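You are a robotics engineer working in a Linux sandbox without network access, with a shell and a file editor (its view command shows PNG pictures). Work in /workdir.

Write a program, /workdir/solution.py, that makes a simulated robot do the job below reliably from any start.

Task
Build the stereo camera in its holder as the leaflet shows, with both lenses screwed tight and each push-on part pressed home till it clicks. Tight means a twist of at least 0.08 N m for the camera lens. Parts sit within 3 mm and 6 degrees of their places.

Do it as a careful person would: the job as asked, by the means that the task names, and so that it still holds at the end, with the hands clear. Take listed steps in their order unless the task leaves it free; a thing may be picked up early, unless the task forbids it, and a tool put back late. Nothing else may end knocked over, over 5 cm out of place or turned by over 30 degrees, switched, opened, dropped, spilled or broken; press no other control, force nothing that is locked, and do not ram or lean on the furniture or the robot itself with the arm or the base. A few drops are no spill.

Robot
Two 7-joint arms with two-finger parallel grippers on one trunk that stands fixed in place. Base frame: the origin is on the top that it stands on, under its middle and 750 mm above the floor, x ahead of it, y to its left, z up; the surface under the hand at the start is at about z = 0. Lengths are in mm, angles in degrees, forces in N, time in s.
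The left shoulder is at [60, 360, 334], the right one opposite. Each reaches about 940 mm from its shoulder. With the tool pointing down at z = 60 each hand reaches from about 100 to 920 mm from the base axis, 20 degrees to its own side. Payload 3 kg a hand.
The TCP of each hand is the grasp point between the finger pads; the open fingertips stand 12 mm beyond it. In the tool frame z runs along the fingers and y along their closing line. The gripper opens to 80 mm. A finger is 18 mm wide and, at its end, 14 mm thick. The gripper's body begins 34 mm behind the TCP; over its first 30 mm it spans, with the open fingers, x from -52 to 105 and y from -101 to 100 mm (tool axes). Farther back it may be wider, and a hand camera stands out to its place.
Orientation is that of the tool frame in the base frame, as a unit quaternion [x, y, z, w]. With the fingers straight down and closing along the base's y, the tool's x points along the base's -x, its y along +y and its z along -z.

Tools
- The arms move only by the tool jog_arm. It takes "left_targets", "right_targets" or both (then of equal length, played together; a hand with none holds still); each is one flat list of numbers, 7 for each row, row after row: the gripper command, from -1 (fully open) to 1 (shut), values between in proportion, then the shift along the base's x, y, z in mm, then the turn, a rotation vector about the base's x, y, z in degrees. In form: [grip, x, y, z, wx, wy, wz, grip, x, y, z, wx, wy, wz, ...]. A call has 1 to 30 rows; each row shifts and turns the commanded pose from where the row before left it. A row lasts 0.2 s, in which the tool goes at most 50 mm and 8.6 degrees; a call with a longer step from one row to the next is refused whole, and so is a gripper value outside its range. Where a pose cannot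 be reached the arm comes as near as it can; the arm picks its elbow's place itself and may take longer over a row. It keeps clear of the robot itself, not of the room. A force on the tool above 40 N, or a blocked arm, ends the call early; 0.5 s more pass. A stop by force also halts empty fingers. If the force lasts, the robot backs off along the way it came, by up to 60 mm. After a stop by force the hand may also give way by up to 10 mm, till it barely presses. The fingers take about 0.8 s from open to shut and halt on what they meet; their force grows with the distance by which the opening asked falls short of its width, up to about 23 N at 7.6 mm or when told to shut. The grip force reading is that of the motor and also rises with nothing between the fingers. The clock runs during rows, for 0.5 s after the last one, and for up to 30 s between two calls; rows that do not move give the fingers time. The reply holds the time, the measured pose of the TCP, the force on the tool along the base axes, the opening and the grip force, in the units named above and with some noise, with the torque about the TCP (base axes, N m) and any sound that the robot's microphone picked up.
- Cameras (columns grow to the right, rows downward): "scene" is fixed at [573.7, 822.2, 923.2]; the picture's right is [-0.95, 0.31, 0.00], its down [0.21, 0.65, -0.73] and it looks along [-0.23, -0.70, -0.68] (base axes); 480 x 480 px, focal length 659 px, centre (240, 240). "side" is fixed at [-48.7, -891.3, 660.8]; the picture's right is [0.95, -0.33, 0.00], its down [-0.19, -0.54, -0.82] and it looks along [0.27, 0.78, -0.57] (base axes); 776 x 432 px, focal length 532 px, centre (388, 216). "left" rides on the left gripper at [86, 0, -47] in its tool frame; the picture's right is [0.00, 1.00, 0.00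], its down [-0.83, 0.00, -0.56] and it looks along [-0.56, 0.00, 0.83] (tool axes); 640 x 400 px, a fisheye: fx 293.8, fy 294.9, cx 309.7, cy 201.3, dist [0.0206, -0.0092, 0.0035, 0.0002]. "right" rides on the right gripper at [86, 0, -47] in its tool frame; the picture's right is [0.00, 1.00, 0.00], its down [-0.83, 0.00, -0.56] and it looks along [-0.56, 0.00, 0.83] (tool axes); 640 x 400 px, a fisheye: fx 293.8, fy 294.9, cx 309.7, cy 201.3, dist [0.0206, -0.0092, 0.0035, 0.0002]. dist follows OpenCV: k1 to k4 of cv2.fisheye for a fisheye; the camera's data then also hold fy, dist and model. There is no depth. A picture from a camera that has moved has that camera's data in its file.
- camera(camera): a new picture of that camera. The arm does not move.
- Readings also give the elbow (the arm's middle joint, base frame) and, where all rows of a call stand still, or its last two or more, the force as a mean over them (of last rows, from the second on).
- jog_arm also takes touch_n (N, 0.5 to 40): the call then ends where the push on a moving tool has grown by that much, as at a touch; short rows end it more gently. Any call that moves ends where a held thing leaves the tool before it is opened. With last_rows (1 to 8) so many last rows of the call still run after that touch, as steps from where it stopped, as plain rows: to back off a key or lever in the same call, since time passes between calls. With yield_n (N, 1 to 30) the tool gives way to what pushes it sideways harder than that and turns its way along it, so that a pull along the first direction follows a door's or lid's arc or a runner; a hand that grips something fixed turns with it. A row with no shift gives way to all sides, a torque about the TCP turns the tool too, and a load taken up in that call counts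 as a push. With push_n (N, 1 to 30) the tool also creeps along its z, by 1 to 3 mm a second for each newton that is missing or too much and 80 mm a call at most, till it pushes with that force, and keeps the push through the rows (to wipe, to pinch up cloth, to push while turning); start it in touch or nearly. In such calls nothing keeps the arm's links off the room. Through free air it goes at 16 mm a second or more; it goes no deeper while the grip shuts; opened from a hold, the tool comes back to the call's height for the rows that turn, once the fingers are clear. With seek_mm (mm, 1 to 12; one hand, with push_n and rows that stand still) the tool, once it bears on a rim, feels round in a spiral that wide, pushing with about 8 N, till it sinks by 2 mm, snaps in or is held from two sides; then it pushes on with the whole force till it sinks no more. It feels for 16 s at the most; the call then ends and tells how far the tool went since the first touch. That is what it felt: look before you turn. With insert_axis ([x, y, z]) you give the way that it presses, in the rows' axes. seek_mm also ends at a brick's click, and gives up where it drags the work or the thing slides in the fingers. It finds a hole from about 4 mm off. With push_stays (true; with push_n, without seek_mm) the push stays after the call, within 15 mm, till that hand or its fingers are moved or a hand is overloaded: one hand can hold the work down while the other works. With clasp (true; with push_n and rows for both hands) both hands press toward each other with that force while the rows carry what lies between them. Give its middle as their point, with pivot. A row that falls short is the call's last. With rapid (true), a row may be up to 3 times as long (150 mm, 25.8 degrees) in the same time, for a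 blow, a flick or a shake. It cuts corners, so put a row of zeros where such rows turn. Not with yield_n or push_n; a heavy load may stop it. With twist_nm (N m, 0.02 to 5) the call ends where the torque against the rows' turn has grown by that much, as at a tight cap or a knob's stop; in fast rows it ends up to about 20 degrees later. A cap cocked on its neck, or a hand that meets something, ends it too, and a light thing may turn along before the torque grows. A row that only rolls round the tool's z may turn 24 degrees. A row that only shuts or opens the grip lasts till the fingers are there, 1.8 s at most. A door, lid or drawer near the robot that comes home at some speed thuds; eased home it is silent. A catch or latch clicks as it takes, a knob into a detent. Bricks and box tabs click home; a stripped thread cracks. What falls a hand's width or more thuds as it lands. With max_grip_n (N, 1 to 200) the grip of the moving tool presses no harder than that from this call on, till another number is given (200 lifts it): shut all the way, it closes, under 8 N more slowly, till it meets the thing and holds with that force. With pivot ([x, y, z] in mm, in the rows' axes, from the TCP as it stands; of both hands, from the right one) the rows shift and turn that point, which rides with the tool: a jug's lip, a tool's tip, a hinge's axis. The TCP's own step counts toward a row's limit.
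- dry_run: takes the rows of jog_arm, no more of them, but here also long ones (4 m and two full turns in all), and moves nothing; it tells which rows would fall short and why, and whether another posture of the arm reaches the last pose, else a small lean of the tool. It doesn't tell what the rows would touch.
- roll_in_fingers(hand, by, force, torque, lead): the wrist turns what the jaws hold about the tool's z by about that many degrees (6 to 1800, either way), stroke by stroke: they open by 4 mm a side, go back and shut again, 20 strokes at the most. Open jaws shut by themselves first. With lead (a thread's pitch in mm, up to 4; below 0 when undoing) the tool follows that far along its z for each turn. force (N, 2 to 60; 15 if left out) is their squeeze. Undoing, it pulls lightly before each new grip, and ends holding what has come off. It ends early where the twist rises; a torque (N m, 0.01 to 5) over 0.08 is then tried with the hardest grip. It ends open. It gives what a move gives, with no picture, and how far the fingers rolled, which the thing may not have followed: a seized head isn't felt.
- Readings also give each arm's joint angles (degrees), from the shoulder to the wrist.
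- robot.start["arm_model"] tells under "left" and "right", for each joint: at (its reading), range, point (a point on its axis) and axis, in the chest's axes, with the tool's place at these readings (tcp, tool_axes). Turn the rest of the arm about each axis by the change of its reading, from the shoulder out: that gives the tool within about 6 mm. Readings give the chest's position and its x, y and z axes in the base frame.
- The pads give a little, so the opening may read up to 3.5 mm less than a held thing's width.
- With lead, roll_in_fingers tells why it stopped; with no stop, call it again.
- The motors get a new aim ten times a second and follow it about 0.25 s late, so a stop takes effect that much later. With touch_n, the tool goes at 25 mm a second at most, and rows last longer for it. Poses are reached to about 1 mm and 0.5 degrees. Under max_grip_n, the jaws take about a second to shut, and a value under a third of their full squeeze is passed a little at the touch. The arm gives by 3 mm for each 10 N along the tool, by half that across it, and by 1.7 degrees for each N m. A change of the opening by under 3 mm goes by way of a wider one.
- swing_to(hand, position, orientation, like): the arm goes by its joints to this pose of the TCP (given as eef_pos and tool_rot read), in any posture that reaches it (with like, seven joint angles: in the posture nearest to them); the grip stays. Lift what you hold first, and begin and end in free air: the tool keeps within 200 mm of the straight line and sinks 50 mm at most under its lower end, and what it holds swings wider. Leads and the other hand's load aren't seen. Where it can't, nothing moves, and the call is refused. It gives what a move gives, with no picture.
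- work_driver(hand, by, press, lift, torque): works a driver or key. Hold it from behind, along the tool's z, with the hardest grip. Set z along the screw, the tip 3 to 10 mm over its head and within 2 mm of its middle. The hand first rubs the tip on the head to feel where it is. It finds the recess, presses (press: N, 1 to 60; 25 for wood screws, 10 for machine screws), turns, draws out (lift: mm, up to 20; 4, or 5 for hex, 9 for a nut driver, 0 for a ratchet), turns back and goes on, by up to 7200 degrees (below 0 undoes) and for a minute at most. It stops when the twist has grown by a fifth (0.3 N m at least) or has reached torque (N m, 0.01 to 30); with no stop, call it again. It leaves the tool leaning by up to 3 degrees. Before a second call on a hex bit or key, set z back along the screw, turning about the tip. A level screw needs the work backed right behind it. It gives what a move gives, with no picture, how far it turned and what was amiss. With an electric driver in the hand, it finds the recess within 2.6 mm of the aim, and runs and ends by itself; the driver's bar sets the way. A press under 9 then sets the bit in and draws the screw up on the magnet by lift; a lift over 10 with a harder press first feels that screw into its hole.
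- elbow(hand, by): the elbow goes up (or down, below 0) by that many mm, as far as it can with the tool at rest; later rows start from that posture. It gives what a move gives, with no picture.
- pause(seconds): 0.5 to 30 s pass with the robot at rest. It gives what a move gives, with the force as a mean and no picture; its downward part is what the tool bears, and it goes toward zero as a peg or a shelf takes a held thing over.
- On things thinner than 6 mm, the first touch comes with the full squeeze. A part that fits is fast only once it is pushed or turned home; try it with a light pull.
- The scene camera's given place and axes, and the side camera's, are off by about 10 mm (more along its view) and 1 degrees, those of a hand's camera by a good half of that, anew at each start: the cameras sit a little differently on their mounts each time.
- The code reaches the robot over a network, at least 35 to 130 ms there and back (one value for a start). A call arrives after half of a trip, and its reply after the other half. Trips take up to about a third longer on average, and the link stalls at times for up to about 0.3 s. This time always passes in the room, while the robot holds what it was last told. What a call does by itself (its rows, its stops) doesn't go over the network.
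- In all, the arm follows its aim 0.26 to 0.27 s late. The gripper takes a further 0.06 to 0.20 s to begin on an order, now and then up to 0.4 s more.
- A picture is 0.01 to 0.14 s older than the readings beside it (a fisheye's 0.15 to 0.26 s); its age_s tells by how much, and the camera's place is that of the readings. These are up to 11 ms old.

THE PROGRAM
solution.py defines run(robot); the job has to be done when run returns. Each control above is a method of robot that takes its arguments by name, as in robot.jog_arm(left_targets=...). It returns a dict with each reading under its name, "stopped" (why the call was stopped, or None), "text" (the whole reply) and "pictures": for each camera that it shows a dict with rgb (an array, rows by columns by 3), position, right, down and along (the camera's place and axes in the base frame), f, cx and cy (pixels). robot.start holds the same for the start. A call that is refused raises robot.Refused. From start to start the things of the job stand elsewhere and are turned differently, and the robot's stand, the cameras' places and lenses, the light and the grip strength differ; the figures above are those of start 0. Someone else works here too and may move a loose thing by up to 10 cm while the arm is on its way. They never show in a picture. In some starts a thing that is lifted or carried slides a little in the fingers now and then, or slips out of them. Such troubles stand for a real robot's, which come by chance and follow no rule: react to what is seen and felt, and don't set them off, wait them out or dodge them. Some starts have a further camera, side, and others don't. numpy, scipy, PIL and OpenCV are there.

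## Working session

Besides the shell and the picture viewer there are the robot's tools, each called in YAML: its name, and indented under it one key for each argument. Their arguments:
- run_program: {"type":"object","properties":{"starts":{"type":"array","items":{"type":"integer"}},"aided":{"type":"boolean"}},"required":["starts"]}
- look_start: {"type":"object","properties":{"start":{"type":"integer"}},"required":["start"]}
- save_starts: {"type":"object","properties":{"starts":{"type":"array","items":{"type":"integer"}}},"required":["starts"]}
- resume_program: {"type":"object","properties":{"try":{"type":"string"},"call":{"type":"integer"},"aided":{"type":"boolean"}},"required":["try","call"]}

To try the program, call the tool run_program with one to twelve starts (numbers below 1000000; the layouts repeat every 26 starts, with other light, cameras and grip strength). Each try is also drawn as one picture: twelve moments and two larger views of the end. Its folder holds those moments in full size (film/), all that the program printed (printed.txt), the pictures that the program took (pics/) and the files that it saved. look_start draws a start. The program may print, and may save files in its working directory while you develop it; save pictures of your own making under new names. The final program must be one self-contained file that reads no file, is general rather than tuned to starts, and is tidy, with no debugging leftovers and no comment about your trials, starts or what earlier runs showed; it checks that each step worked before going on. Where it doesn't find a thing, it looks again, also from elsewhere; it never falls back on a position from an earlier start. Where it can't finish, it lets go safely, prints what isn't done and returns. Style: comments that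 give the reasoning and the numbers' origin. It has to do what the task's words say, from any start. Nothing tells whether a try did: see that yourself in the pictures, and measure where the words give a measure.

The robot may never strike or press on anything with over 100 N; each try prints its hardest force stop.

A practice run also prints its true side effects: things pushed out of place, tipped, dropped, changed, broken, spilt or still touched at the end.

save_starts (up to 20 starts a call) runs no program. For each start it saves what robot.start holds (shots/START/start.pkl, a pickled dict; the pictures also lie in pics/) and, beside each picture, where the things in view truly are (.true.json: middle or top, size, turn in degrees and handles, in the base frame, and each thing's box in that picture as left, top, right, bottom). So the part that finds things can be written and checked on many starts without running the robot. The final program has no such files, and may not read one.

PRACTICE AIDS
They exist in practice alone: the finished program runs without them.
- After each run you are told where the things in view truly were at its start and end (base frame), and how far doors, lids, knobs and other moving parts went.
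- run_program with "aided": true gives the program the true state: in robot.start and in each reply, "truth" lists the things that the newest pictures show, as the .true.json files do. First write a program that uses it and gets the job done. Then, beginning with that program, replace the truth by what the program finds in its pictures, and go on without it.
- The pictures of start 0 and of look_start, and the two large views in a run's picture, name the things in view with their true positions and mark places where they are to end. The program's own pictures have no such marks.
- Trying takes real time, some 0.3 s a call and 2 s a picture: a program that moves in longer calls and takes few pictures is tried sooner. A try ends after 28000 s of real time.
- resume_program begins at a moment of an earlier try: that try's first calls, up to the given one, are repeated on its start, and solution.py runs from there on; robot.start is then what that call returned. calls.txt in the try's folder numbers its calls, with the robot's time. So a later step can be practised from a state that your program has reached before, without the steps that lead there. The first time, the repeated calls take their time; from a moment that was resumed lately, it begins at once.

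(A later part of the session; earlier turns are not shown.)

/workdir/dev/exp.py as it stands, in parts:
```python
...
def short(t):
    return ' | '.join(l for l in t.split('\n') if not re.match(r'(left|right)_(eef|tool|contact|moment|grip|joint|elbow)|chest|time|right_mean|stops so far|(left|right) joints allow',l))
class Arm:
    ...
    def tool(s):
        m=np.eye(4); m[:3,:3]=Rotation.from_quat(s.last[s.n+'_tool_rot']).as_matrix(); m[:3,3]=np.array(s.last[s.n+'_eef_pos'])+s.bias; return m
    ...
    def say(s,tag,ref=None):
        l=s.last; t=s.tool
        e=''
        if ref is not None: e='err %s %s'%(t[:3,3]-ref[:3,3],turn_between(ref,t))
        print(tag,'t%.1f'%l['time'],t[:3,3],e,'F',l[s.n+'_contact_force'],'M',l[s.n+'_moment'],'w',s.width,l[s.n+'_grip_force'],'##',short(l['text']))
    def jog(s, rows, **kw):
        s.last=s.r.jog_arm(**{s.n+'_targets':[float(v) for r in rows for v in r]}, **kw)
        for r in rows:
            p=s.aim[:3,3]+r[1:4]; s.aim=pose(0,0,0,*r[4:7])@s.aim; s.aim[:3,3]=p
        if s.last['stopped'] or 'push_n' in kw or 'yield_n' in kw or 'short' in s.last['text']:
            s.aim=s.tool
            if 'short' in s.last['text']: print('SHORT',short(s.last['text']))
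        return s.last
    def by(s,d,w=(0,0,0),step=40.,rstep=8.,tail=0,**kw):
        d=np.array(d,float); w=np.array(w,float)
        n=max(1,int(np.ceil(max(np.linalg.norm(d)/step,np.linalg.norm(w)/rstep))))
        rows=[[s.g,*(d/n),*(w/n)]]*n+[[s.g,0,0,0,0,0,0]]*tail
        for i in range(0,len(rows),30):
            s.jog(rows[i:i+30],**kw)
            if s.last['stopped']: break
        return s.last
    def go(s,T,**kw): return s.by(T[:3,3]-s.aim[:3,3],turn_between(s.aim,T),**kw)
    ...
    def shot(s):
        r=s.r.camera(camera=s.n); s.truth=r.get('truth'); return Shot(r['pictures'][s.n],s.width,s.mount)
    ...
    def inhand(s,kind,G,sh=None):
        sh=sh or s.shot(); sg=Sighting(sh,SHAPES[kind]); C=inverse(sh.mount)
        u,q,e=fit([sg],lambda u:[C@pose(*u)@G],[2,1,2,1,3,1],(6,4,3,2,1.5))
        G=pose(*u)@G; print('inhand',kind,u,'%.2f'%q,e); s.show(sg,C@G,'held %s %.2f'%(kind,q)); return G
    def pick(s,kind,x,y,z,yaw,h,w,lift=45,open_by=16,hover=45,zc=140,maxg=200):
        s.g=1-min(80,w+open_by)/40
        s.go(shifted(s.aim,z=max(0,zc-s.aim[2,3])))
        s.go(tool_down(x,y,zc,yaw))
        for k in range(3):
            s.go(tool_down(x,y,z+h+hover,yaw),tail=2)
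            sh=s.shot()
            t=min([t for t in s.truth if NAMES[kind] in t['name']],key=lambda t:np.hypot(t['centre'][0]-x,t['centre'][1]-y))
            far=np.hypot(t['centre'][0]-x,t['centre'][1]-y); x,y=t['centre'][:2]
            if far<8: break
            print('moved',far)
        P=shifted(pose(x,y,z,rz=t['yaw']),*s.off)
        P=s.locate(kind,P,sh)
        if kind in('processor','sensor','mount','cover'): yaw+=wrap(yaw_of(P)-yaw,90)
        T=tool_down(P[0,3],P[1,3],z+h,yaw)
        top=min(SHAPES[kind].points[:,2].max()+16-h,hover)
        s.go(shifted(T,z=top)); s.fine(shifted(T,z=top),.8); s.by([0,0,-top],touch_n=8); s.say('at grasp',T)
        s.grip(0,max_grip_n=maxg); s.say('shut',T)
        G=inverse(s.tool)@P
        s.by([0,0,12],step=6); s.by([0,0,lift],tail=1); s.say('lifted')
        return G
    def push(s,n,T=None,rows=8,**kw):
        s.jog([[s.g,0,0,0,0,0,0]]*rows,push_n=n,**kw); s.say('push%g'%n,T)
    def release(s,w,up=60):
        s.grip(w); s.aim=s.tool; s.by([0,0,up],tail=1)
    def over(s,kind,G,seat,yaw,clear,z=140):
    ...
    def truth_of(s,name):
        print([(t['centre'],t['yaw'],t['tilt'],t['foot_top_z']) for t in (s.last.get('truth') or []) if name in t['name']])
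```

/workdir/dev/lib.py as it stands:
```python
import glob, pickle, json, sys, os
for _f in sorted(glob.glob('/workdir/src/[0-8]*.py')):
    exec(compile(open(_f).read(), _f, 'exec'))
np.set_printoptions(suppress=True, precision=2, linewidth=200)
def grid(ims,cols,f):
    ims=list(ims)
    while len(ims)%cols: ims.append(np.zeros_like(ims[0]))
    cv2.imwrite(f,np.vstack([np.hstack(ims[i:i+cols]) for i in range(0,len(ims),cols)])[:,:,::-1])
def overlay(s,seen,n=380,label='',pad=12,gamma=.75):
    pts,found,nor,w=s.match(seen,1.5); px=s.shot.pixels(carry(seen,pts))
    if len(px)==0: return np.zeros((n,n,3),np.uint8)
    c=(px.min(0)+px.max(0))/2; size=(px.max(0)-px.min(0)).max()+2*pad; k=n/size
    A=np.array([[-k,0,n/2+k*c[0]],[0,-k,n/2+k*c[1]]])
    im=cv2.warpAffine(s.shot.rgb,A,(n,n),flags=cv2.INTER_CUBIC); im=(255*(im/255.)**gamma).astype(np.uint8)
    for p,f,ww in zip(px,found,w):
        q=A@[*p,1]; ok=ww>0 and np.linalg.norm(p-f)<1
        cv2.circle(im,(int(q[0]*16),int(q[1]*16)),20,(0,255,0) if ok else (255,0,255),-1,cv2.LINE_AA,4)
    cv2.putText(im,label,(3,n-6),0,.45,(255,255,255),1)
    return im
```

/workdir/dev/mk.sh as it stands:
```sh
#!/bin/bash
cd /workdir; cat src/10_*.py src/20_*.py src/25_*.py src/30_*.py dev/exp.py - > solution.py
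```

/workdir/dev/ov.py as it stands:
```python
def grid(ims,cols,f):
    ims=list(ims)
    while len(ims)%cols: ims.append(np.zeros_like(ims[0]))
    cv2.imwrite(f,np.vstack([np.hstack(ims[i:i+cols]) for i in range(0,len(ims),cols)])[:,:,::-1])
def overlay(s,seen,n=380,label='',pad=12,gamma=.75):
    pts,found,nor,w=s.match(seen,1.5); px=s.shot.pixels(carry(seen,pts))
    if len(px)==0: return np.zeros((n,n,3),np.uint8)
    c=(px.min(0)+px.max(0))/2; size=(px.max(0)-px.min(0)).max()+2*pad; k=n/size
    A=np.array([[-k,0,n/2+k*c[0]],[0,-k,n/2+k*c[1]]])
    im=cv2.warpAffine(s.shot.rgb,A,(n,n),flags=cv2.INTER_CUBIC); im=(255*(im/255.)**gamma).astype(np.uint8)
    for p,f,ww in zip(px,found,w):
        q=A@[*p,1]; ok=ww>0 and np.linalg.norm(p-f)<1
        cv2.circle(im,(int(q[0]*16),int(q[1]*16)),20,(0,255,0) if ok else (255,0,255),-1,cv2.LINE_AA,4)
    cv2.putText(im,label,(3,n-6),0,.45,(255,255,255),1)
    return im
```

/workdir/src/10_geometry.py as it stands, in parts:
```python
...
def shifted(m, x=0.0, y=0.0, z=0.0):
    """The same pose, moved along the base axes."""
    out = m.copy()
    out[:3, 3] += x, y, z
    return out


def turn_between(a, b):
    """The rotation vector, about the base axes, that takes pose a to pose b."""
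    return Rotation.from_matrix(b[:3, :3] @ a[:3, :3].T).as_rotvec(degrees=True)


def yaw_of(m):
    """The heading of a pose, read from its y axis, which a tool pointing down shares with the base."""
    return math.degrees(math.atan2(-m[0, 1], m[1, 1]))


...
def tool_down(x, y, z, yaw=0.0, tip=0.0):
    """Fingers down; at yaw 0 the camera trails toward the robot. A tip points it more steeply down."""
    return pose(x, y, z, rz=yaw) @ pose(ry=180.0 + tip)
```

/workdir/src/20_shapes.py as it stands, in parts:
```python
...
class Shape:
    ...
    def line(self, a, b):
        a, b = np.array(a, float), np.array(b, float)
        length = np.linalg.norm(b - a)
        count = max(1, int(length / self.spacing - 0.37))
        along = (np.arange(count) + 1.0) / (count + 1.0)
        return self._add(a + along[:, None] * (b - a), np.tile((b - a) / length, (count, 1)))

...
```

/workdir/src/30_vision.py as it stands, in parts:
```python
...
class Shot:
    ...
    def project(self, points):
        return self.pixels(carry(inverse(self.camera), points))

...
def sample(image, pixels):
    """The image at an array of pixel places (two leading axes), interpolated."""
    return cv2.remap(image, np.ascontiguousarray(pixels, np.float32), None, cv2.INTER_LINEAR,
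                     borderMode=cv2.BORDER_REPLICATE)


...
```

View /workdir/runs/010_start0/film.png

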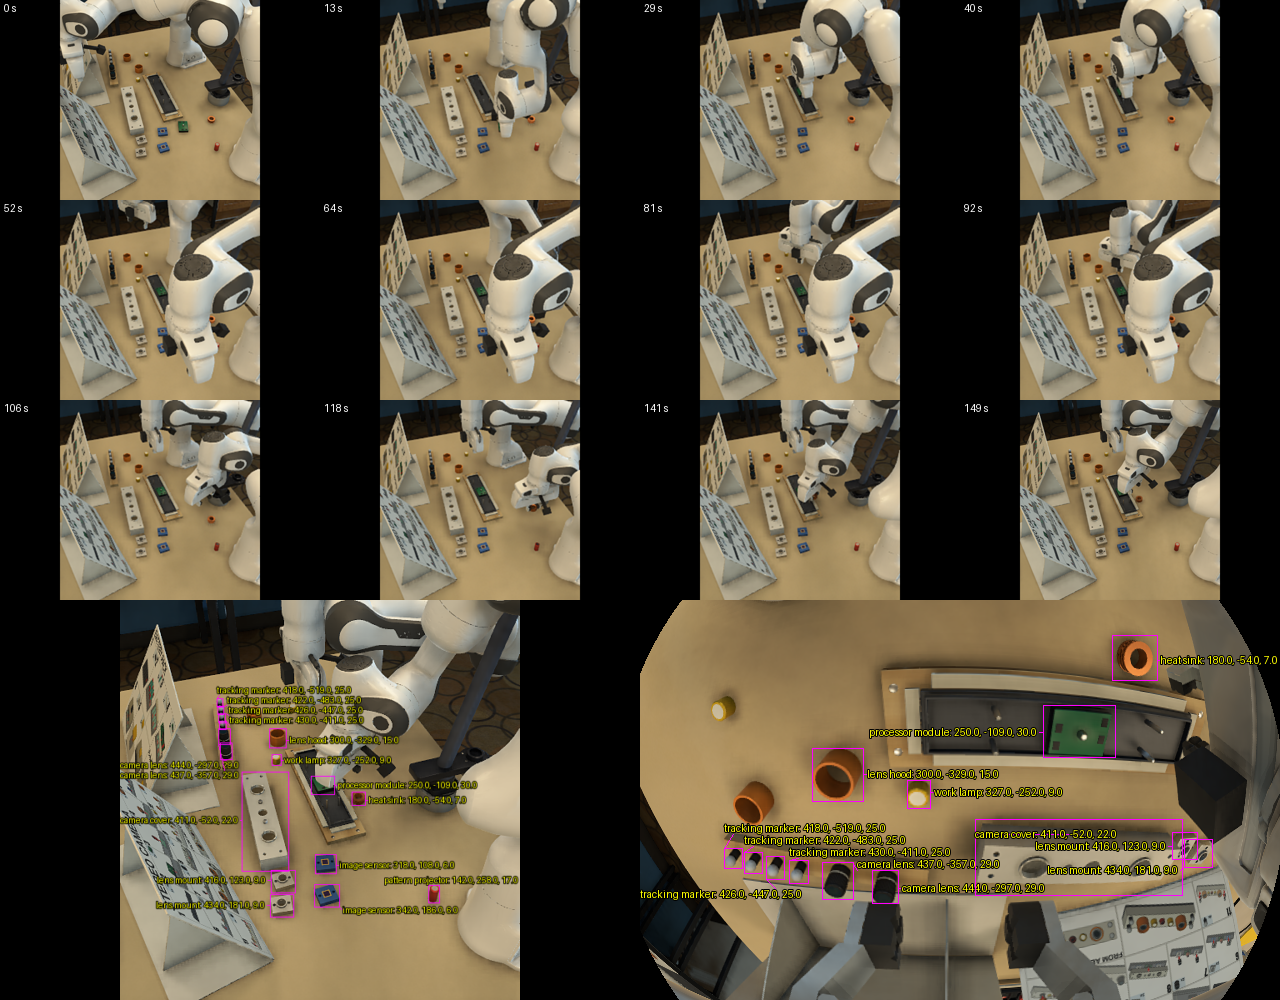

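```bash
cd /workdir; cat > dev/truth.py <<'E'
import json,glob,pickle,numpy as np
def things(s):
    seen={}
    for f in glob.glob(f'/workdir/shots/{s}/pics/*.true.json'):
        d=json.load(open(f))
        for t in (d if isinstance(d,list) else d['things']): seen[(t['name'],tuple(t['centre']))]=t
    return [t for k,t in sorted(seen.items())]
def start(s): return pickle.load(open(f'/workdir/shots/{s}/start.pkl','rb'))
E
python - <<'E'
exec(open('dev/truth.py').read())
for s in range(26):
    st=start(s); out=[]
    for t in things(s):
        x,y,_=t['centre']; dl=np.hypot(x-60,y-360); dr=np.hypot(x-60,y+360); dp=np.hypot(x+20,y)
        if min(dl,dr)<215 or dp<150: out.append('%s(%d,%d)%s%d'%(t['name'].split()[-1][:5],x,y,'L' if dl<215 else 'R' if dr<215 else 'P',min(dl,dr) if min(dl,dr)<215 else dp))
    c=[t for t in things(s) if 'cover' in t['name']]
    print(s,st['chest position'],c[0]['centre'][:2] if c else None,c[0]['yaw'] if c else None,' '.join(out))
print(json.dumps(st['arm_model'])[:2500])
E
```

```text
0 [-0.1, -0.1, 334.0] [411.0, -52.0] -95.0 proje(142,258)L130
1 [-0.2, -0.1, 333.9] [350.0, 237.0] -91.0 sink(135,547)L201 senso(259,432)L211 modul(181,400)L127
2 [-0.1, 0.2, 334.3] [353.0, -52.0] -82.0 hood(270,-341)R210 proje(160,245)L152
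3 [0.1, 0.0, 334.0] [363.0, -91.0] -92.0 sink(140,227)L155 lamp(112,-242)R128
4 [0.1, 0.1, 334.0] [340.0, -129.0] -75.0 sink(54,102)P126 senso(123,172)L198 hood(237,-391)R179 proje(33,211)L151 lamp(156,-432)R120
5 [0.0, 0.1, 334.1] [415.0, -51.0] -79.0 sink(149,206)L177 proje(194,298)L147 lamp(134,-260)R124
6 [-0.1, -0.3, 333.9] [353.0, 16.0] -95.0 sink(232,332)L174 proje(238,383)L179 lamp(165,-233)R164
7 [-0.2, -0.1, 334.0] [369.0, 34.0] -91.0 sink(89,213)L149 proje(257,404)L201 lamp(89,-147)R214
8 [-0.1, -0.1, 333.9] [418.0, -41.0] -82.0 sink(158,256)L142 proje(77,218)L143
9 [-0.0, 0.1, 333.9] [388.0, -62.0] -86.0 sink(177,240)L167 lamp(177,-291)R135
10 [-0.1, -0.0, 334.1] [359.0, 250.0] -88.0 sink(176,525)L201 modul(171,424)L128 lamp(73,-43)P102
11 [-0.0, -0.0, 333.9] [354.0, -67.0] -85.0 sink(80,200)L161 lamp(209,-319)R154
12 [-0.1, -0.0, 334.0] [372.0, 249.0] -90.0 sink(174,531)L205 proje(188,473)L170 modul(176,406)L124 lamp(81,49)P112
13 [-0.3, 0.1, 334.0] [298.0, -103.0] -91.0 sink(68,192)L168 hood(226,-397)R170 proje(147,231)L155
14 [-0.1, -0.1, 334.0] [376.0, 36.0] -91.0 sink(226,334)L168 senso(244,266)L206 modul(163,226)L169 lamp(161,-235)R160
15 [-0.1, -0.1, 334.2] [352.0, -53.0] -90.0 sink(216,221)L208 hood(264,-359)R204 proje(107,234)L134 modul(90,38)P116 lamp(150,-243)R147
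16 [-0.0, 0.0, 334.0] [369.0, -69.0] -99.0 sink(198,213)L201 proje(131,217)L159 lamp(146,-238)R149
17 [0.1, 0.0, 334.0] [306.0, -95.0] -89.0 sink(51,185)L175 hood(254,-400)R198 modul(91,-11)P111 lamp(173,-358)R113
18 [0.1, 0.0, 333.9] [371.0, -56.0] -85.0 sink(187,204)L201 proje(116,221)L149 lamp(188,-340)R129
19 [-0.1, 0.2, 334.2] [363.0, 13.0] -94.0 sink(139,226)L155 modul(207,235)L192
20 [-0.1, 0.1, 333.9] [378.0, 36.0] -100.0 sink(93,208)L155 proje(227,350)L167 modul(177,258)L155 lamp(103,-238)R129
21 [-0.2, 0.1, 334.1] [352.0, 245.0] -92.0 senso(252,412)L198 proje(124,504)L157 modul(186,434)L146
22 [0.2, -0.2, 333.9] [381.0, -55.0] -96.0 sink(136,192)L184 proje(151,245)L146 lamp(165,-289)R126
23 [-0.1, -0.0, 334.0] [349.0, 35.0] -93.0 sink(213,316)L159 mount(256,375)L196 proje(201,410)L149 modul(187,204)L201
24 [-0.2, -0.1, 334.0] [366.0, 56.0] -100.0 sink(100,243)L123 senso(179,254)L159 modul(154,172)L210 lamp(123,-225)R148
25 [-0.1, 0.0, 334.1] [377.0, 231.0] -89.0 modul(219,449)L182
{"left": {"at": [-25.61, -25.21, 3.39, 143.89, 1.65, 61.29, -23.35], "range": [[-164.0, 164.0], [-99.0, 99.0], [-164.0, 164.0], [6.0, 174.0], [-164.0, 164.0], [-33.0, 179.0], [-209.0, 119.0]], "point": [[60.0, 360.0, 0.0], [60.0, 360.0, 0.0], [-61.4, 301.8, 285.9], [7.9, 329.6, 321.0], [354.5, 476.6, 208.9], [354.5, 476.6, 208.9], [435.3, 511.4, 101.9]], "axis": [[0.0, 0.0, -1.0], [-0.4323, 0.9017, 0.0], [0.3841, 0.1841, -0.9047], [-0.3833, 0.9233, 0.0252], [-0.8053, -0.3475, 0.4803], [-0.3962, 0.9182, -0.0001], [-0.0001, 0.0001, 1.0]], "slides": [false, false, false, false, false, false, false], "tcp": [435.3, 511.4, 1.9], "tool_axes": [[-1.0, 0.0002, -0.0001], [0.0002, 1.0, -0.0001], [0.0001, -0.0001, -1.0]]}, "right": {"at": [31.21, 20.44, 4.01, 92.07, -1.53, 67.54, 35.53], "range":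 [[-164.0, 164.0], [-99.0, 99.0], [-164.0, 164.0], [6.0, 174.0], [-164.0, 164.0], [-33.0, 179.0], [-209.0, 119.0]], "point": [[60.0, -360.0, 0.0], [60.0, -360.0, 0.0], [154.4, -302.8, 296.1], [217.3, -257.9, 267.4], [533.0, -35.1, 196.9], [533.0, -35.1, 196.9], [604.6, 16.1, 89.9]], "axis": [[0.0, 0.0, 1.0], [-0.5181, 0.8553, 0.0], [0.2986, 0.1809, 0.9371], [-0.5729, 0.8192, 0.0244], [0.752, 0.5373, -0.382], [-0.5814, 0.8136, -0.0002], [0.0001, -0.0002, -1.0]], "slides": [false, false, false, false, false, false, false], "tcp": [604.6, 16.0, -10.1], "tool_axes": [[-1.0, -0.0004, -0.0001], [-0.0004, 1.0, -0.0002], [0.0001, -0.0002, -1.0]]}}
```

```bash
cd /workdir; dev/mk.sh <<'E'
def run(robot):
    L=Arm(robot,'left'); R=Arm(robot,'right')
    L.go(tool_down(430,0,400)); L.go(tool_down(330,200,200,0))
    R.go(tool_down(330,-300,330,45)); R.go(tool_down(330,-30,300,90,-50),tail=2)
    log=[]
    def rec():
        sh=R.shot(); log.append((sh.rgb,sh.camera,L.tool,sh.focal,sh.centre,sh.dist,L.last['left_joint angles'],R.last['right_joint angles'])); L.say('L'); R.say('R')
    rec()
    L.go(tool_down(330,200,200,90),tail=2); rec()
    L.go(tool_down(330,200,200,-90),tail=2); rec()
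    L.go(tool_down(380,500,330,0))
    R.go(tool_down(300,100,120,150,-20),tail=2); rec()
    pickle.dump(log,open('log.pkl','wb'))
E
```

```text
(no output)
```

run_program:
  starts: [0]
  aided: true

```text
start 0: the program ran to its end; ended at 24 s after 12 calls; force stops 0; side effects: none; picture: runs/011_start0/film.png
truly, at the start (base frame, mm): heat sink middle [93.0, 113.0, 7.0], turned -83.0 degrees; image sensor middle [318.0, 108.0, 6.0], turned -102.0 degrees; lens mount middle [416.0, 123.0, 9.0], turned -89.0 degrees; image sensor middle [342.0, 186.0, 6.0], turned -89.0 degrees; lens mount middle [434.0, 181.0, 9.0], turned -98.0 degrees; tracking marker middle [430.0, -411.0, 25.0], turned -97.0 degrees; tracking marker middle [426.0, -447.0, 25.0], turned -97.0 degrees; tracking marker middle [422.0, -483.0, 25.0], turned -97.0 degrees; tracking marker middle [418.0, -519.0, 25.0], turned -97.0 degrees; processor module middle [226.0, 110.0, 10.0], turned -108.0 degrees; pattern projector middle [142.0, 258.0, 17.0], turned -117.0 degrees; camera lens middle [444.0, -297.0, 29.0], turned -97.0 degrees; camera lens middle [437.0, -357.0, 29.0], turned -97.0 degrees; camera cover middle [411.0, -52.0, 22.0], turned -95.0 degrees; lens hood middle [300.0, -329.0, 15.0], turned -84.0 degrees; work lamp middle [327.0, -252.0, 9.0], turned -98.0 degrees
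truly, at the end (base frame, mm): heat sink middle [93.0, 113.0, 7.0], turned -83.0 degrees; image sensor middle [318.0, 108.0, 6.0], turned -102.0 degrees; lens mount middle [416.0, 123.0, 9.0], turned -89.0 degrees; image sensor middle [342.0, 186.0, 6.0], turned -89.0 degrees; lens mount middle [434.0, 181.0, 9.0], turned -98.0 degrees; tracking marker middle [430.0, -411.0, 25.0], turned -97.0 degrees; tracking marker middle [426.0, -447.0, 25.0], turned -97.0 degrees; tracking marker middle [422.0, -483.0, 25.0], turned -97.0 degrees; tracking marker middle [418.0, -519.0, 25.0], turned -97.0 degrees; processor module middle [226.0, 110.0, 10.0], turned -108.0 degrees; pattern projector middle [142.0, 258.0, 17.0], turned -117.0 degrees; camera lens middle [444.0, -297.0, 29.0], turned -97.0 degrees; camera lens middle [437.0, -357.0, 29.0], turned -97.0 degrees; camera cover middle [411.0, -52.0, 22.0], turned -95.0 degrees; lens hood middle [300.0, -329.0, 15.0], turned -84.0 degrees; work lamp middle [327.0, -252.0, 9.0], turned -98.0 degrees
L t3.8 [331.3  198.17 201.12]  F [-0.3, 0.2, -0.3] M [0.0, 0.02, -0.02] w 79.7 0.1 ## 
R t8.4 [327.6  -28.3  299.73]  F [-0.1, 0.7, 1.0] M [-0.01, 0.02, -0.01] w 79.7 0.1 ## left_mean force: [-0.03, 0.0, -0.03]
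L t12.0 [330.   199.47 200.32]  F [0.2, -0.9, -0.4] M [-0.01, 0.0, 0.01] w 79.7 0.1 ## left_mean force: [-0.26, -0.05, -0.03]
R t8.4 [327.6  -28.3  299.73]  F [-0.1, 0.7, 1.0] M [-0.01, 0.02, -0.01] w 79.7 0.1 ## left_mean force: [-0.03, 0.0, -0.03]
L t17.7 [330.   199.17 200.02]  F [0.7, 0.5, 0.5] M [0.01, 0.03, -0.01] w 79.7 0.1 ## left_mean force: [0.37, 0.05, 0.14]
R t8.4 [327.6  -28.3  299.73]  F [-0.1, 0.7, 1.0] M [-0.01, 0.02, -0.01] w 79.7 0.1 ## left_mean force: [-0.03, 0.0, -0.03]
L t20.8 [379.9  498.97 331.82]  F [0.1, -0.2, 0.3] M [-0.01, 0.02, 0.01] w 79.7 0.1 ## 
R t23.6 [300.7  100.5  120.53]  F [0.9, -0.7, 0.2] M [0.01, -0.01, -0.01] w 79.7 0.1 ## left_mean force: [-0.42, -0.1, 0.07]
```

```bash
cd /workdir; cat > dev/t1.py <<'E'
exec(open('/workdir/dev/lib.py').read())
log=pickle.load(open('runs/011_start0/log.pkl','rb'))
class S(Shot):
    def __init__(s,rgb,cam,f,c,d): s.rgb=rgb; s.tool=cam; s.mount=np.eye(4); s.focal=f; s.centre=c; s.dist=d
ims=[]
for k,(rgb,cam,T,f,c,d,ql,qr) in enumerate(log):
    sh=S(rgb,cam,f,c,d)
    n=700
    if k<3:
        u=np.linspace(-175,175,n); v=np.linspace(300,-50,n); U,V=np.meshgrid(u,v)
        P=np.stack([T[0,3]+U,T[1,3]+0*U,T[2,3]+V],-1); o=(-175,-50)
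    else:
        u=np.linspace(-175,175,n); v=np.linspace(300,-50,n); U,V=np.meshgrid(u,v)
        dd=np.array([60,360])-cam[:2,3]; dd/=np.linalg.norm(dd)
        P=np.stack([60+U*dd[1],360-U*dd[0],V],-1)
    im=sample(rgb,sh.project(P.reshape(-1,3)).reshape(n,n,2)); im=(255*(im/255.)**.7).astype(np.uint8)
    for a in range(-150,151,50): cv2.line(im,((a+175)*2,0),((a+175)*2,n),(255,0,0),1); cv2.putText(im,str(a),((a+175)*2+2,12),0,.4,(255,255,0))
    for b in range(0,300,50): cv2.line(im,(0,(300-b)*2),(n,(300-b)*2),(255,0,0),1); cv2.putText(im,str(b),(2,(300-b)*2-2),0,.4,(255,255,0))
    ims.append(im); print(cam[:3,3])
grid(ims,2,'v/m.png')
E
python dev/t1.py
```

```text
[ 328.27 -116.73  262.95]
[ 328.37 -116.73  262.85]
[ 328.37 -116.73  262.85]
[383.14  54.11 133.45]
```

View /workdir/v/m.png

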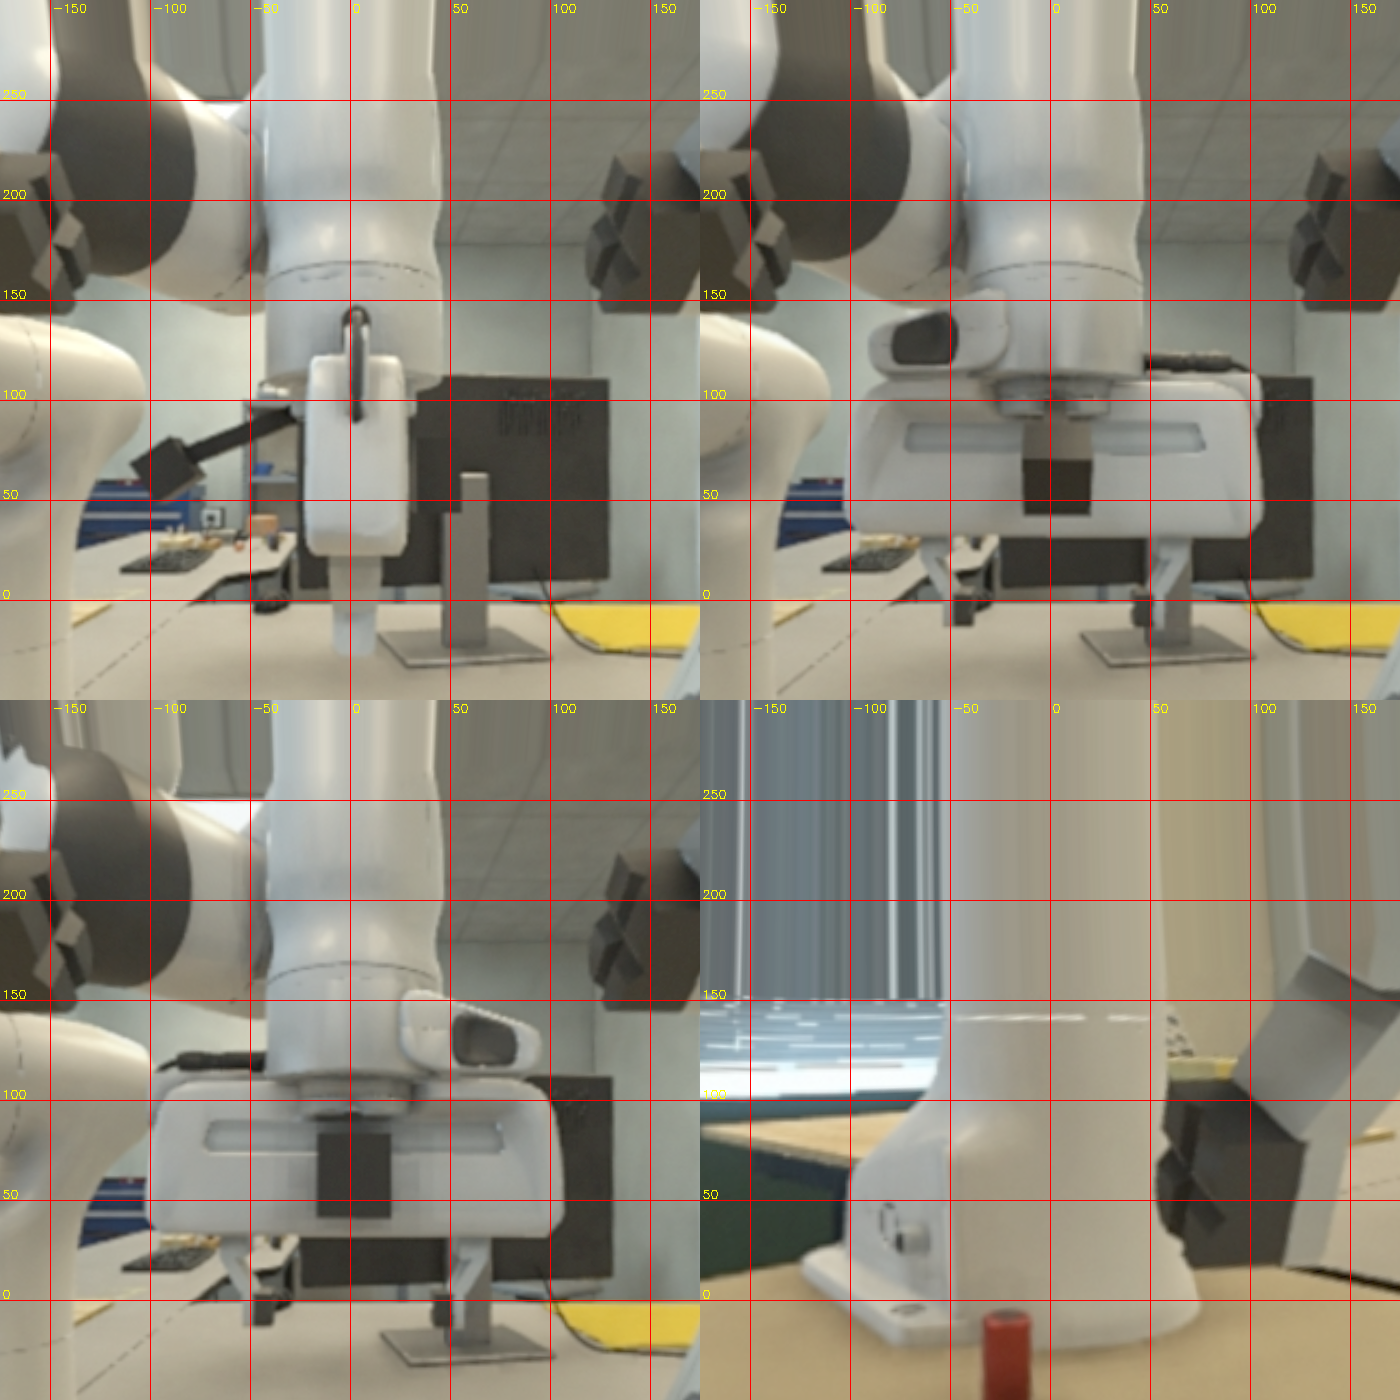

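```bash
cd /workdir; dev/mk.sh <<'E'
def rows_of(start,poses):
    rows=[]
    for T in poses:
        rows+=[0,*(T[:3,3]-start[:3,3]),*turn_between(start,T)]; start=T
    return [float(v) for v in rows]
def run(robot):
    L=Arm(robot,'left'); R=Arm(robot,'right')
    L.go(tool_down(430,0,400)); L.go(tool_down(380,560,400,30)); R.go(tool_down(380,-300,400,0),tail=2)
    print(L.last['left_joint angles'],R.last['right_joint angles'])
    out=[]
    for A in (L,R):
        if A is L: R.go(tool_down(380,-560,400,-30),tail=2); L.go(tool_down(400,300,300,0),tail=2)
        else: L.go(tool_down(200,760,400,70),tail=2); R.go(tool_down(400,-100,300,30),tail=2)
        for az in (0,-45,-90):
          for flip,tilt in ((0,0),(0,30),(0,45),(180,0),(-180,0),(180,15),(-180,15),(180,30),(-180,30)):
            line=''
            for r in (190,160,140,125,113):
                u=np.array([math.cos(math.radians(az)),math.sin(math.radians(az))])
                x,y=np.array([60,360])+r*u
                tip=tilt if flip==0 else -tilt
                T=tool_down(x,y,16.5,az+flip,tip)
                xs,ys=np.array([60,360])+330*u
                if az==-90: xs+=100
                mid=tool_down(400,200,250,(az+flip+yaw_of(A.tool))/2,0)
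                poses=[mid,tool_down(xs,ys,150,az+flip,tip),shifted(T,*(40*u),40),T]
                t=robot.dry_run(**{A.n+'_targets':rows_of(A.aim,poses)})['text']
                out.append((A.n,az,flip,tilt,r,t))
                ok='every row is in reach' in t
                line+=' %d:%s'%(r,'OK' if ok else 'post' if 'another posture of the arm reaches' in t else '--')
                if not ok and 'another posture of the arm reaches' not in t: break
            print(A.n,az,flip,tilt,line)
    pickle.dump(out,open('out.pkl','wb'))
E
```

```text
(no output)
```

run_program:
  starts: [0]
  aided: true

```text
start 0: the program ran to its end; ended at 33 s after 168 calls; force stops 0; side effects: none; picture: runs/012_start0/film.png
truly, at the start (base frame, mm): heat sink middle [93.0, 113.0, 7.0], turned -83.0 degrees; image sensor middle [318.0, 108.0, 6.0], turned -102.0 degrees; lens mount middle [416.0, 123.0, 9.0], turned -89.0 degrees; image sensor middle [342.0, 186.0, 6.0], turned -89.0 degrees; lens mount middle [434.0, 181.0, 9.0], turned -98.0 degrees; tracking marker middle [430.0, -411.0, 25.0], turned -97.0 degrees; tracking marker middle [426.0, -447.0, 25.0], turned -97.0 degrees; tracking marker middle [422.0, -483.0, 25.0], turned -97.0 degrees; tracking marker middle [418.0, -519.0, 25.0], turned -97.0 degrees; processor module middle [226.0, 110.0, 10.0], turned -108.0 degrees; pattern projector middle [142.0, 258.0, 17.0], turned -117.0 degrees; camera lens middle [444.0, -297.0, 29.0], turned -97.0 degrees; camera lens middle [437.0, -357.0, 29.0], turned -97.0 degrees; camera cover middle [411.0, -52.0, 22.0], turned -95.0 degrees; lens hood middle [300.0, -329.0, 15.0], turned -84.0 degrees; work lamp middle [327.0, -252.0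, 9.0], turned -98.0 degrees
truly, at the end (base frame, mm): heat sink middle [93.0, 113.0, 7.0], turned -83.0 degrees; image sensor middle [318.0, 108.0, 6.0], turned -102.0 degrees; lens mount middle [416.0, 123.0, 9.0], turned -89.0 degrees; image sensor middle [342.0, 186.0, 6.0], turned -89.0 degrees; lens mount middle [434.0, 181.0, 9.0], turned -98.0 degrees; tracking marker middle [430.0, -411.0, 25.0], turned -97.0 degrees; tracking marker middle [426.0, -447.0, 25.0], turned -97.0 degrees; tracking marker middle [422.0, -483.0, 25.0], turned -97.0 degrees; tracking marker middle [418.0, -519.0, 25.0], turned -97.0 degrees; processor module middle [226.0, 110.0, 10.0], turned -108.0 degrees; pattern projector middle [142.0, 258.0, 17.0], turned -117.0 degrees; camera lens middle [444.0, -297.0, 29.0], turned -97.0 degrees; camera lens middle [437.0, -357.0, 29.0], turned -97.0 degrees; camera cover middle [411.0, -52.0, 22.0], turned -95.0 degrees; lens hood middle [300.0, -329.0, 15.0], turned -84.0 degrees; work lamp middle [327.0, -252.0, 9.0], turned -98.0 degrees
[5.2, -39.1, -30.2, 139.9, -19.0, 75.8, 15.8] [-19.8, -47.9, 23.6, 146.9, 17.6, 79.0, -7.0]
left 0 0 0  190:--
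left 0 0 30  190:OK 160:OK 140:--
left 0 0 45  190:OK 160:OK 140:OK 125:--
left 0 180 0  190:post 160:post 140:--
left 0 -180 0  190:post 160:post 140:--
left 0 180 15  190:post 160:post 140:post 125:--
left 0 -180 15  190:post 160:post 140:post 125:--
left 0 180 30  190:post 160:post 140:post 125:post 113:--
left 0 -180 30  190:OK 160:OK 140:post 125:post 113:--
left -45 0 0  190:--
left -45 0 30  190:OK 160:--
left -45 0 45  190:OK 160:OK 140:OK 125:--
left -45 180 0  190:post 160:post 140:--
left -45 -180 0  190:post 160:post 140:--
left -45 180 15  190:post 160:post 140:--
left -45 -180 15  190:post 160:post 140:--
left -45 180 30  190:post 160:post 140:post 125:--
left -45 -180 30  190:OK 160:OK 140:post 125:--
left -90 0 0  190:--
left -90 0 30  190:OK 160:OK 140:--
left -90 0 45  190:post 160:OK 140:OK 125:--
left -90 180 0  190:post 160:post 140:--
left -90 -180 0  190:post 160:post 140:--
left -90 180 15  190:--
left -90 -180 15  190:--
left -90 180 30  190:post 160:post 140:--
left -90 -180 30  190:post 160:OK 140:--
right 0 0 0  190:--
right 0 0 30  190:post 160:--
right 0 0 45  190:--
right 0 180 0  190:OK 160:OK 140:--
right 0 -180 0  190:post 160:post 140:--
right 0 180 15  190:post 160:post 140:--
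right 0 -180 15  190:post 160:post 140:--
right 0 180 30  190:post 160:post 140:post 125:--
right 0 -180 30  190:post 160:post 140:post 125:--
right -45 0 0  190:--
right -45 0 30  190:OK 160:--
right -45 0 45  190:OK 160:OK 140:OK 125:--
right -45 180 0  190:OK 160:OK 140:--
right -45 -180 0  190:post 160:post 140:--
right -45 180 15  190:OK 160:OK 140:--
right -45 -180 15  190:post 160:post 140:--
right -45 180 30  190:OK 160:OK 140:OK 125:--
right -45 -180 30  190:post 160:post 140:post 125:--
right -90 0 0  190:--
right -90 0 30  190:OK 160:OK 140:--
right -90 0 45  190:--
right -90 180 0  190:OK 160:OK 140:--
right -90 -180 0  190:post 160:post 140:--
right -90 180 15  190:OK 160:OK 140:OK 125:--
right -90 -180 15  190:post 160:post 140:post 125:--
right -90 180 30  190:post 160:OK 140:OK 125:post 113:--
right -90 -180 30  190:post 160:post 140:post 125:post 113:--
```

```bash
cd /workdir; python - <<'E'
import pickle
out=pickle.load(open('runs/012_start0/out.pkl','rb'))
for n,az,flip,tilt,r,t in out:
    if 'every row' not in t and az in (0,) and flip!=180: print(n,az,flip,tilt,r,t.replace('\n',' ')[:420].replace('the arm would','').replace('(1 is at the shoulder)',''))
E
```

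```text
left 0 0 0 190 left hand would fall short: row 3, 4 (row 3: joint 4 at its end ; short by 6.0 mm and 0.0 degrees; no clear posture reaches the last pose from here; it does with the tool turned by [0.0, 15.0, 0.0] degrees about the base axes)
left 0 0 30 140 left hand would fall short: row 4 (row 4:  meet the robot's body; short by 28.0 mm and 0.0 degrees; no clear posture reaches the last pose from here; it does with the tool turned by [0.0, 15.0, 0.0] degrees about the base axes)
left 0 0 45 125 left hand would fall short: row 4 (row 4:  meet the robot's body; short by 12.0 mm and 0.0 degrees; no clear posture reaches the last pose from here; it does with the tool turned by [-8.0, 11.0, 7.0] degrees about the base axes)
left 0 -180 0 190 left hand would fall short: row 3, 4 (row 3:  meet the robot's body; short by 68.0 mm and 0.0 degrees; another posture of the arm reaches the last pose)
left 0 -180 0 160 left hand would fall short: row 3, 4 (row 3:  meet the robot's body; short by 97.0 mm and 0.0 degrees; another posture of the arm reaches the last pose)
left 0 -180 0 140 left hand would fall short: row 3, 4 (row 3:  meet the robot's body; short by 117.0 mm and 0.0 degrees; no clear posture reaches the last pose from here; it does with the tool turned by [0.0, 15.0, 0.0] degrees about the base axes)
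left 0 -180 15 190 left hand would fall short: row 4 (row 4: joint 4, 7 at its end ; short by 36.0 mm and 0.0 degrees; another posture of the arm reaches the last pose)
left 0 -180 15 160 left hand would fall short: row 3, 4 (row 3:  meet the robot's body; short by 33.0 mm and 0.0 degrees; another posture of the arm reaches the last pose)
left 0 -180 15 140 left hand would fall short: row 3, 4 (row 3:  meet the robot's body; short by 55.0 mm and 0.0 degrees; another posture of the arm reaches the last pose)
left 0 -180 15 125 left hand would fall short: row 3, 4 (row 3:  meet the robot's body; short by 70.0 mm and 0.0 degrees; no clear posture reaches the last pose from here; it does with the tool turned by [0.0, 15.0, 0.0] degrees about the base axes)
left 0 -180 30 140 left hand would fall short: row 4 (row 4:  meet the robot's body; short by 49.0 mm and 0.0 degrees; another posture of the arm reaches the last pose)
left 0 -180 30 125 left hand would fall short: row 4 (row 4: joint 4, 7 at its end ; short by 50.0 mm and 0.0 degrees; another posture of the arm reaches the last pose)
left 0 -180 30 113 left hand would fall short: row 3, 4 (row 3: joint 4, 7 at its end ; short by 13.0 mm and 0.0 degrees; no clear posture reaches the last pose from here; it does with the tool turned by [-9.0, 11.0, 5.0] degrees about the base axes)
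right 0 0 0 190 right hand would fall short: row 4 (row 4:  meet the robot's body; short by 31.0 mm and 0.0 degrees; no clear posture reaches the last pose from here; it does with the tool turned by [21.0, 21.0, 0.0] degrees about the base axes)
right 0 0 30 190 right hand would fall short: row 2, 3 (row 2: the arm is stretched; short by 38.0 mm and 7.0 degrees; another posture of the arm reaches the last pose)
right 0 0 30 160 right hand would fall short: row 2, 3, 4 (row 2: the arm is stretched; short by 38.0 mm and 7.0 degrees; no clear posture reaches the last pose from here; it does with the tool turned by [18.0, 21.0, -11.0] degrees about the base axes)
right 0 0 45 190 right hand would fall short: row 2, 3, 4 (row 2: the arm is stretched; short by 61.0 mm and 15.0 degrees; no clear posture reaches the last pose from here; it does with the tool turned by [21.0, 0.0, -21.0] degrees about the base axes)
right 0 -180 0 190 right hand would fall short: row 2, 3, 4 (row 2:  meet the robot's body; short by 161.0 mm and 90.0 degrees; another posture of the arm reaches the last pose)
right 0 -180 0 160 right hand would fall short: row 2, 3, 4 (row 2:  meet the robot's body; short by 161.0 mm and 90.0 degrees; another posture of the arm reaches the last pose)
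right 0 -180 0 140 right hand would fall short: row 2, 3, 4 (row 2:  meet the robot's body; short by 161.0 mm and 90.0 degrees; no clear posture reaches the last pose from here; it does with the tool turned by [21.0, 21.0, 0.0] degrees about the base axes)
right 0 -180 15 190 right hand would fall short: row 2, 3, 4 (row 2:  meet the robot's body; short by 161.0 mm and 90.0 degrees; another posture of the arm reaches the last pose)
right 0 -180 15 160 right hand would fall short: row 2, 3, 4 (row 2:  meet the robot's body; short by 161.0 mm and 90.0 degrees; another posture of the arm reaches the last pose)
right 0 -180 15 140 right hand would fall short: row 2, 3, 4 (row 2:  meet the robot's body; short by 161.0 mm and 90.0 degrees; no clear posture reaches the last pose from here; it does with the tool turned by [10.0, 11.0, -3.0] degrees about the base axes)
right 0 -180 30 190 right hand would fall short: row 2, 3, 4 (row 2: joint 7 at its end ; short by 159.0 mm and 91.0 degrees; another posture of the arm reaches the last pose)
right 0 -180 30 160 right hand would fall short: row 2, 3, 4 (row 2: joint 7 at its end ; short by 159.0 mm and 91.0 degrees; another posture of the arm reaches the last pose)
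right 0 -180 30 140 right hand would fall short: row 2, 3, 4 (row 2: joint 7 at its end ; short by 159.0 mm and 91.0 degrees; another posture of the arm reaches the last pose)
right 0 -180 30 125 right hand would fall short: row 2, 3, 4 (row 2: joint 7 at its end ; short by 159.0 mm and 91.0 degrees; no clear posture reaches the last pose from here; it does with the tool turned by [9.0, 11.0, -5.0] degrees about the base axes)
```

```bash
cd /workdir; cat >> dev/exp.py <<'E'
def rows_of(start,poses):
    rows=[]
    for T in poses:
        rows+=[0,*(T[:3,3]-start[:3,3]),*turn_between(start,T)]; start=T
    return [float(v) for v in rows]
E
dev/mk.sh <<'E'
def run(robot):
    L=Arm(robot,'left'); R=Arm(robot,'right')
    L.go(tool_down(430,0,400)); L.go(tool_down(380,560,400,30)); R.go(tool_down(380,-300,400,0),tail=2)
    out=[]
    def bound(A,az,rel,tip,z,lo=95,hi=223,n=6):
        u=np.array([math.cos(math.radians(az)),math.sin(math.radians(az))]); how='?'
        for k in range(n):
            r=(lo+hi)/2
            x,y=np.array([60,360])+r*u
            T=tool_down(x,y,z,az+rel,tip)
            xs,ys=np.array([60,360])+300*u
            mid=tool_down(400,200,250,(az+rel+yaw_of(A.tool))/2,0)
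            poses=[mid,tool_down(max(xs,200),ys,100,az+rel,tip),shifted(T,*(40*u),20),T]
            t=robot.dry_run(**{A.n+'_targets':rows_of(A.aim,poses)})['text']
            out.append((A.n,az,rel,tip,z,r,t))
            if 'every row is in reach' in t: hi=r; how=''
            elif 'another posture of the arm reaches' in t: hi=r; how='p'
            else: lo=r
        return '%d%s'%(hi,how)
    A=R; L.go(tool_down(200,760,400,70),tail=2); R.go(tool_down(400,-100,300,30),tail=2)
    print('yaw',[(rel,bound(R,-70,rel,0,16)) for rel in (0,30,60,90,120,150,165,180)])
    print('z',[(z,bound(R,-70,180,0,z)) for z in (0,30,60,100)])
    print('az',[(az,bound(R,az,180,0,16)) for az in (-110,-90,-45,-20,0)])
    print('tip',[(tip,bound(R,-70,180,-tip,16,79,207)) for tip in (10,20,30,40,50,70)])
    print('tip up',[(tip,bound(R,-70,0,tip,16,79,207)) for tip in (20,30,40,50,60,70)])
    R.go(tool_down(380,-560,400,-30),tail=2); L.go(tool_down(400,300,300,0),tail=2)
    for az in (0,-60):
        print('own tip up',az,[(tip,bound(L,az,0,tip,20,95,159,5)) for tip in (40,45,50,55,60,70)])
    print('own z',[(z,bound(L,0,0,50,z,95,159,5)) for z in (10,30,50)])
    print('own rel',[(rel,bound(L,0,rel,50,20,95,159,5)) for rel in (-45,-30,-15,15,30,45)])
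    pickle.dump(out,open('out.pkl','wb'))
E
```

```text
(no output)
```

run_program:
  starts: [0]
  aided: true

```text
start 0: the program ran to its end; ended at 42 s after 286 calls; force stops 0; side effects: none; picture: runs/013_start0/film.png
truly, at the start (base frame, mm): heat sink middle [93.0, 113.0, 7.0], turned -83.0 degrees; image sensor middle [318.0, 108.0, 6.0], turned -102.0 degrees; lens mount middle [416.0, 123.0, 9.0], turned -89.0 degrees; image sensor middle [342.0, 186.0, 6.0], turned -89.0 degrees; lens mount middle [434.0, 181.0, 9.0], turned -98.0 degrees; tracking marker middle [430.0, -411.0, 25.0], turned -97.0 degrees; tracking marker middle [426.0, -447.0, 25.0], turned -97.0 degrees; tracking marker middle [422.0, -483.0, 25.0], turned -97.0 degrees; tracking marker middle [418.0, -519.0, 25.0], turned -97.0 degrees; processor module middle [226.0, 110.0, 10.0], turned -108.0 degrees; pattern projector middle [142.0, 258.0, 17.0], turned -117.0 degrees; camera lens middle [444.0, -297.0, 29.0], turned -97.0 degrees; camera lens middle [437.0, -357.0, 29.0], turned -97.0 degrees; camera cover middle [411.0, -52.0, 22.0], turned -95.0 degrees; lens hood middle [300.0, -329.0, 15.0], turned -84.0 degrees; work lamp middle [327.0, -252.0, 9.0], turned -98.0 degrees
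truly, at the end (base frame, mm): heat sink middle [93.0, 113.0, 7.0], turned -83.0 degrees; image sensor middle [318.0, 108.0, 6.0], turned -102.0 degrees; lens mount middle [416.0, 123.0, 9.0], turned -89.0 degrees; image sensor middle [342.0, 186.0, 6.0], turned -89.0 degrees; lens mount middle [434.0, 181.0, 9.0], turned -98.0 degrees; tracking marker middle [430.0, -411.0, 25.0], turned -97.0 degrees; tracking marker middle [426.0, -447.0, 25.0], turned -97.0 degrees; tracking marker middle [422.0, -483.0, 25.0], turned -97.0 degrees; tracking marker middle [418.0, -519.0, 25.0], turned -97.0 degrees; processor module middle [226.0, 110.0, 10.0], turned -108.0 degrees; pattern projector middle [142.0, 258.0, 17.0], turned -117.0 degrees; camera lens middle [444.0, -297.0, 29.0], turned -97.0 degrees; camera lens middle [437.0, -357.0, 29.0], turned -97.0 degrees; camera cover middle [411.0, -52.0, 22.0], turned -95.0 degrees; lens hood middle [300.0, -329.0, 15.0], turned -84.0 degrees; work lamp middle [327.0, -252.0, 9.0], turned -98.0 degrees
yaw [(0, '213p'), (30, '191'), (60, '193p'), (90, '207'), (120, '189p'), (150, '157p'), (165, '159'), (180, '157')]
z [(0, '157'), (30, '165p'), (60, '183'), (100, '191')]
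az [(-110, '161p'), (-90, '155p'), (-45, '157'), (-20, '155'), (0, '153')]
tip [(10, '147p'), (20, '137'), (30, '125'), (40, '113'), (50, '101'), (70, '81p')]
tip up [(20, '181'), (30, '163'), (40, '143'), (50, '125'), (60, '107'), (70, '89')]
own tip up 0 [(40, '141'), (45, '131'), (50, '121'), (55, '113'), (60, '105'), (70, '97p')]
own tip up -60 [(40, '143'), (45, '137'), (50, '127'), (55, '119p'), (60, '109p'), (70, '97p')]
own z [(10, '121'), (30, '123'), (50, '107')]
own rel [(-45, '133'), (-30, '125'), (-15, '125'), (15, '125'), (30, '125'), (45, '129')]
```

```bash
cd /workdir; python - <<'E'
s=open('dev/exp.py').read()
s=s.replace("zc=140,maxg=200):","zc=140,maxg=200,tip=0,back=0):")
s=s.replace("s.go(tool_down(x,y,zc,yaw))\n        for k","D=lambda x,y,z: shifted(tool_down(x,y,z,yaw,tip),back*math.cos(math.radians(yaw)),back*math.sin(math.radians(yaw)))\n        s.go(D(x,y,zc))\n        for k")
s=s.replace("s.go(tool_down(x,y,z+h+hover,yaw),tail=2)","s.go(D(x,y,z+h+hover),tail=2)").replace("T=tool_down(P[0,3],P[1,3],z+h,yaw)","T=D(P[0,3],P[1,3],z+h)")
s=s.replace("if 'short' in s.last['text']: print('SHORT',short(s.last['text']))","if 'short' in s.last['text']: raise Exception('SHORT '+short(s.last['text']))")
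open('dev/exp.py','w').write(s)
E
dev/mk.sh <<'E'
def run(robot):
    L=Arm(robot,'left'); R=Arm(robot,'right')
    R.go(tool_down(380,-560,400,-30))
    L.go(tool_down(300,0,200)); L.go(tool_down(280,110,140,-50,50))
    G=L.pick('projector',142,258,0,-50,24,18,tip=50,back=3,zc=100,hover=35,lift=30)
    L.truth_of('projector')
    G=L.inhand('projector',G); print(L.tool@G)
    T=tool_down(230,170,24,-50,50)
    L.go(shifted(T,z=40)); L.go(shifted(T,z=5)); L.by([0,0,-8],step=1,touch_n=2); L.say('down',T); L.release(40,30); L.shot(); L.truth_of('projector')
    L.go(shifted(L.aim,z=50)); L.go(tool_down(260,140,140,-40))
    G=L.pick('projector',228,172,0,-150,24,18)
    G=L.inhand('projector',G)
    L.go(shifted(L.aim,z=60)); L.go(tool_down(300,0,160,-80))
    T,G=L.over('projector',G,(0,0,31.5),-45,9)
    L.by([0,0,-16],step=1,touch_n=3); L.say('touch',T)
    for n in (3,6,10,15): L.push(n,T,rows=6)
    L.inhand('projector',G); L.truth_of('projector')
    L.release(36); L.shot(); L.truth_of('projector')
E
```

```text
(no output)
```

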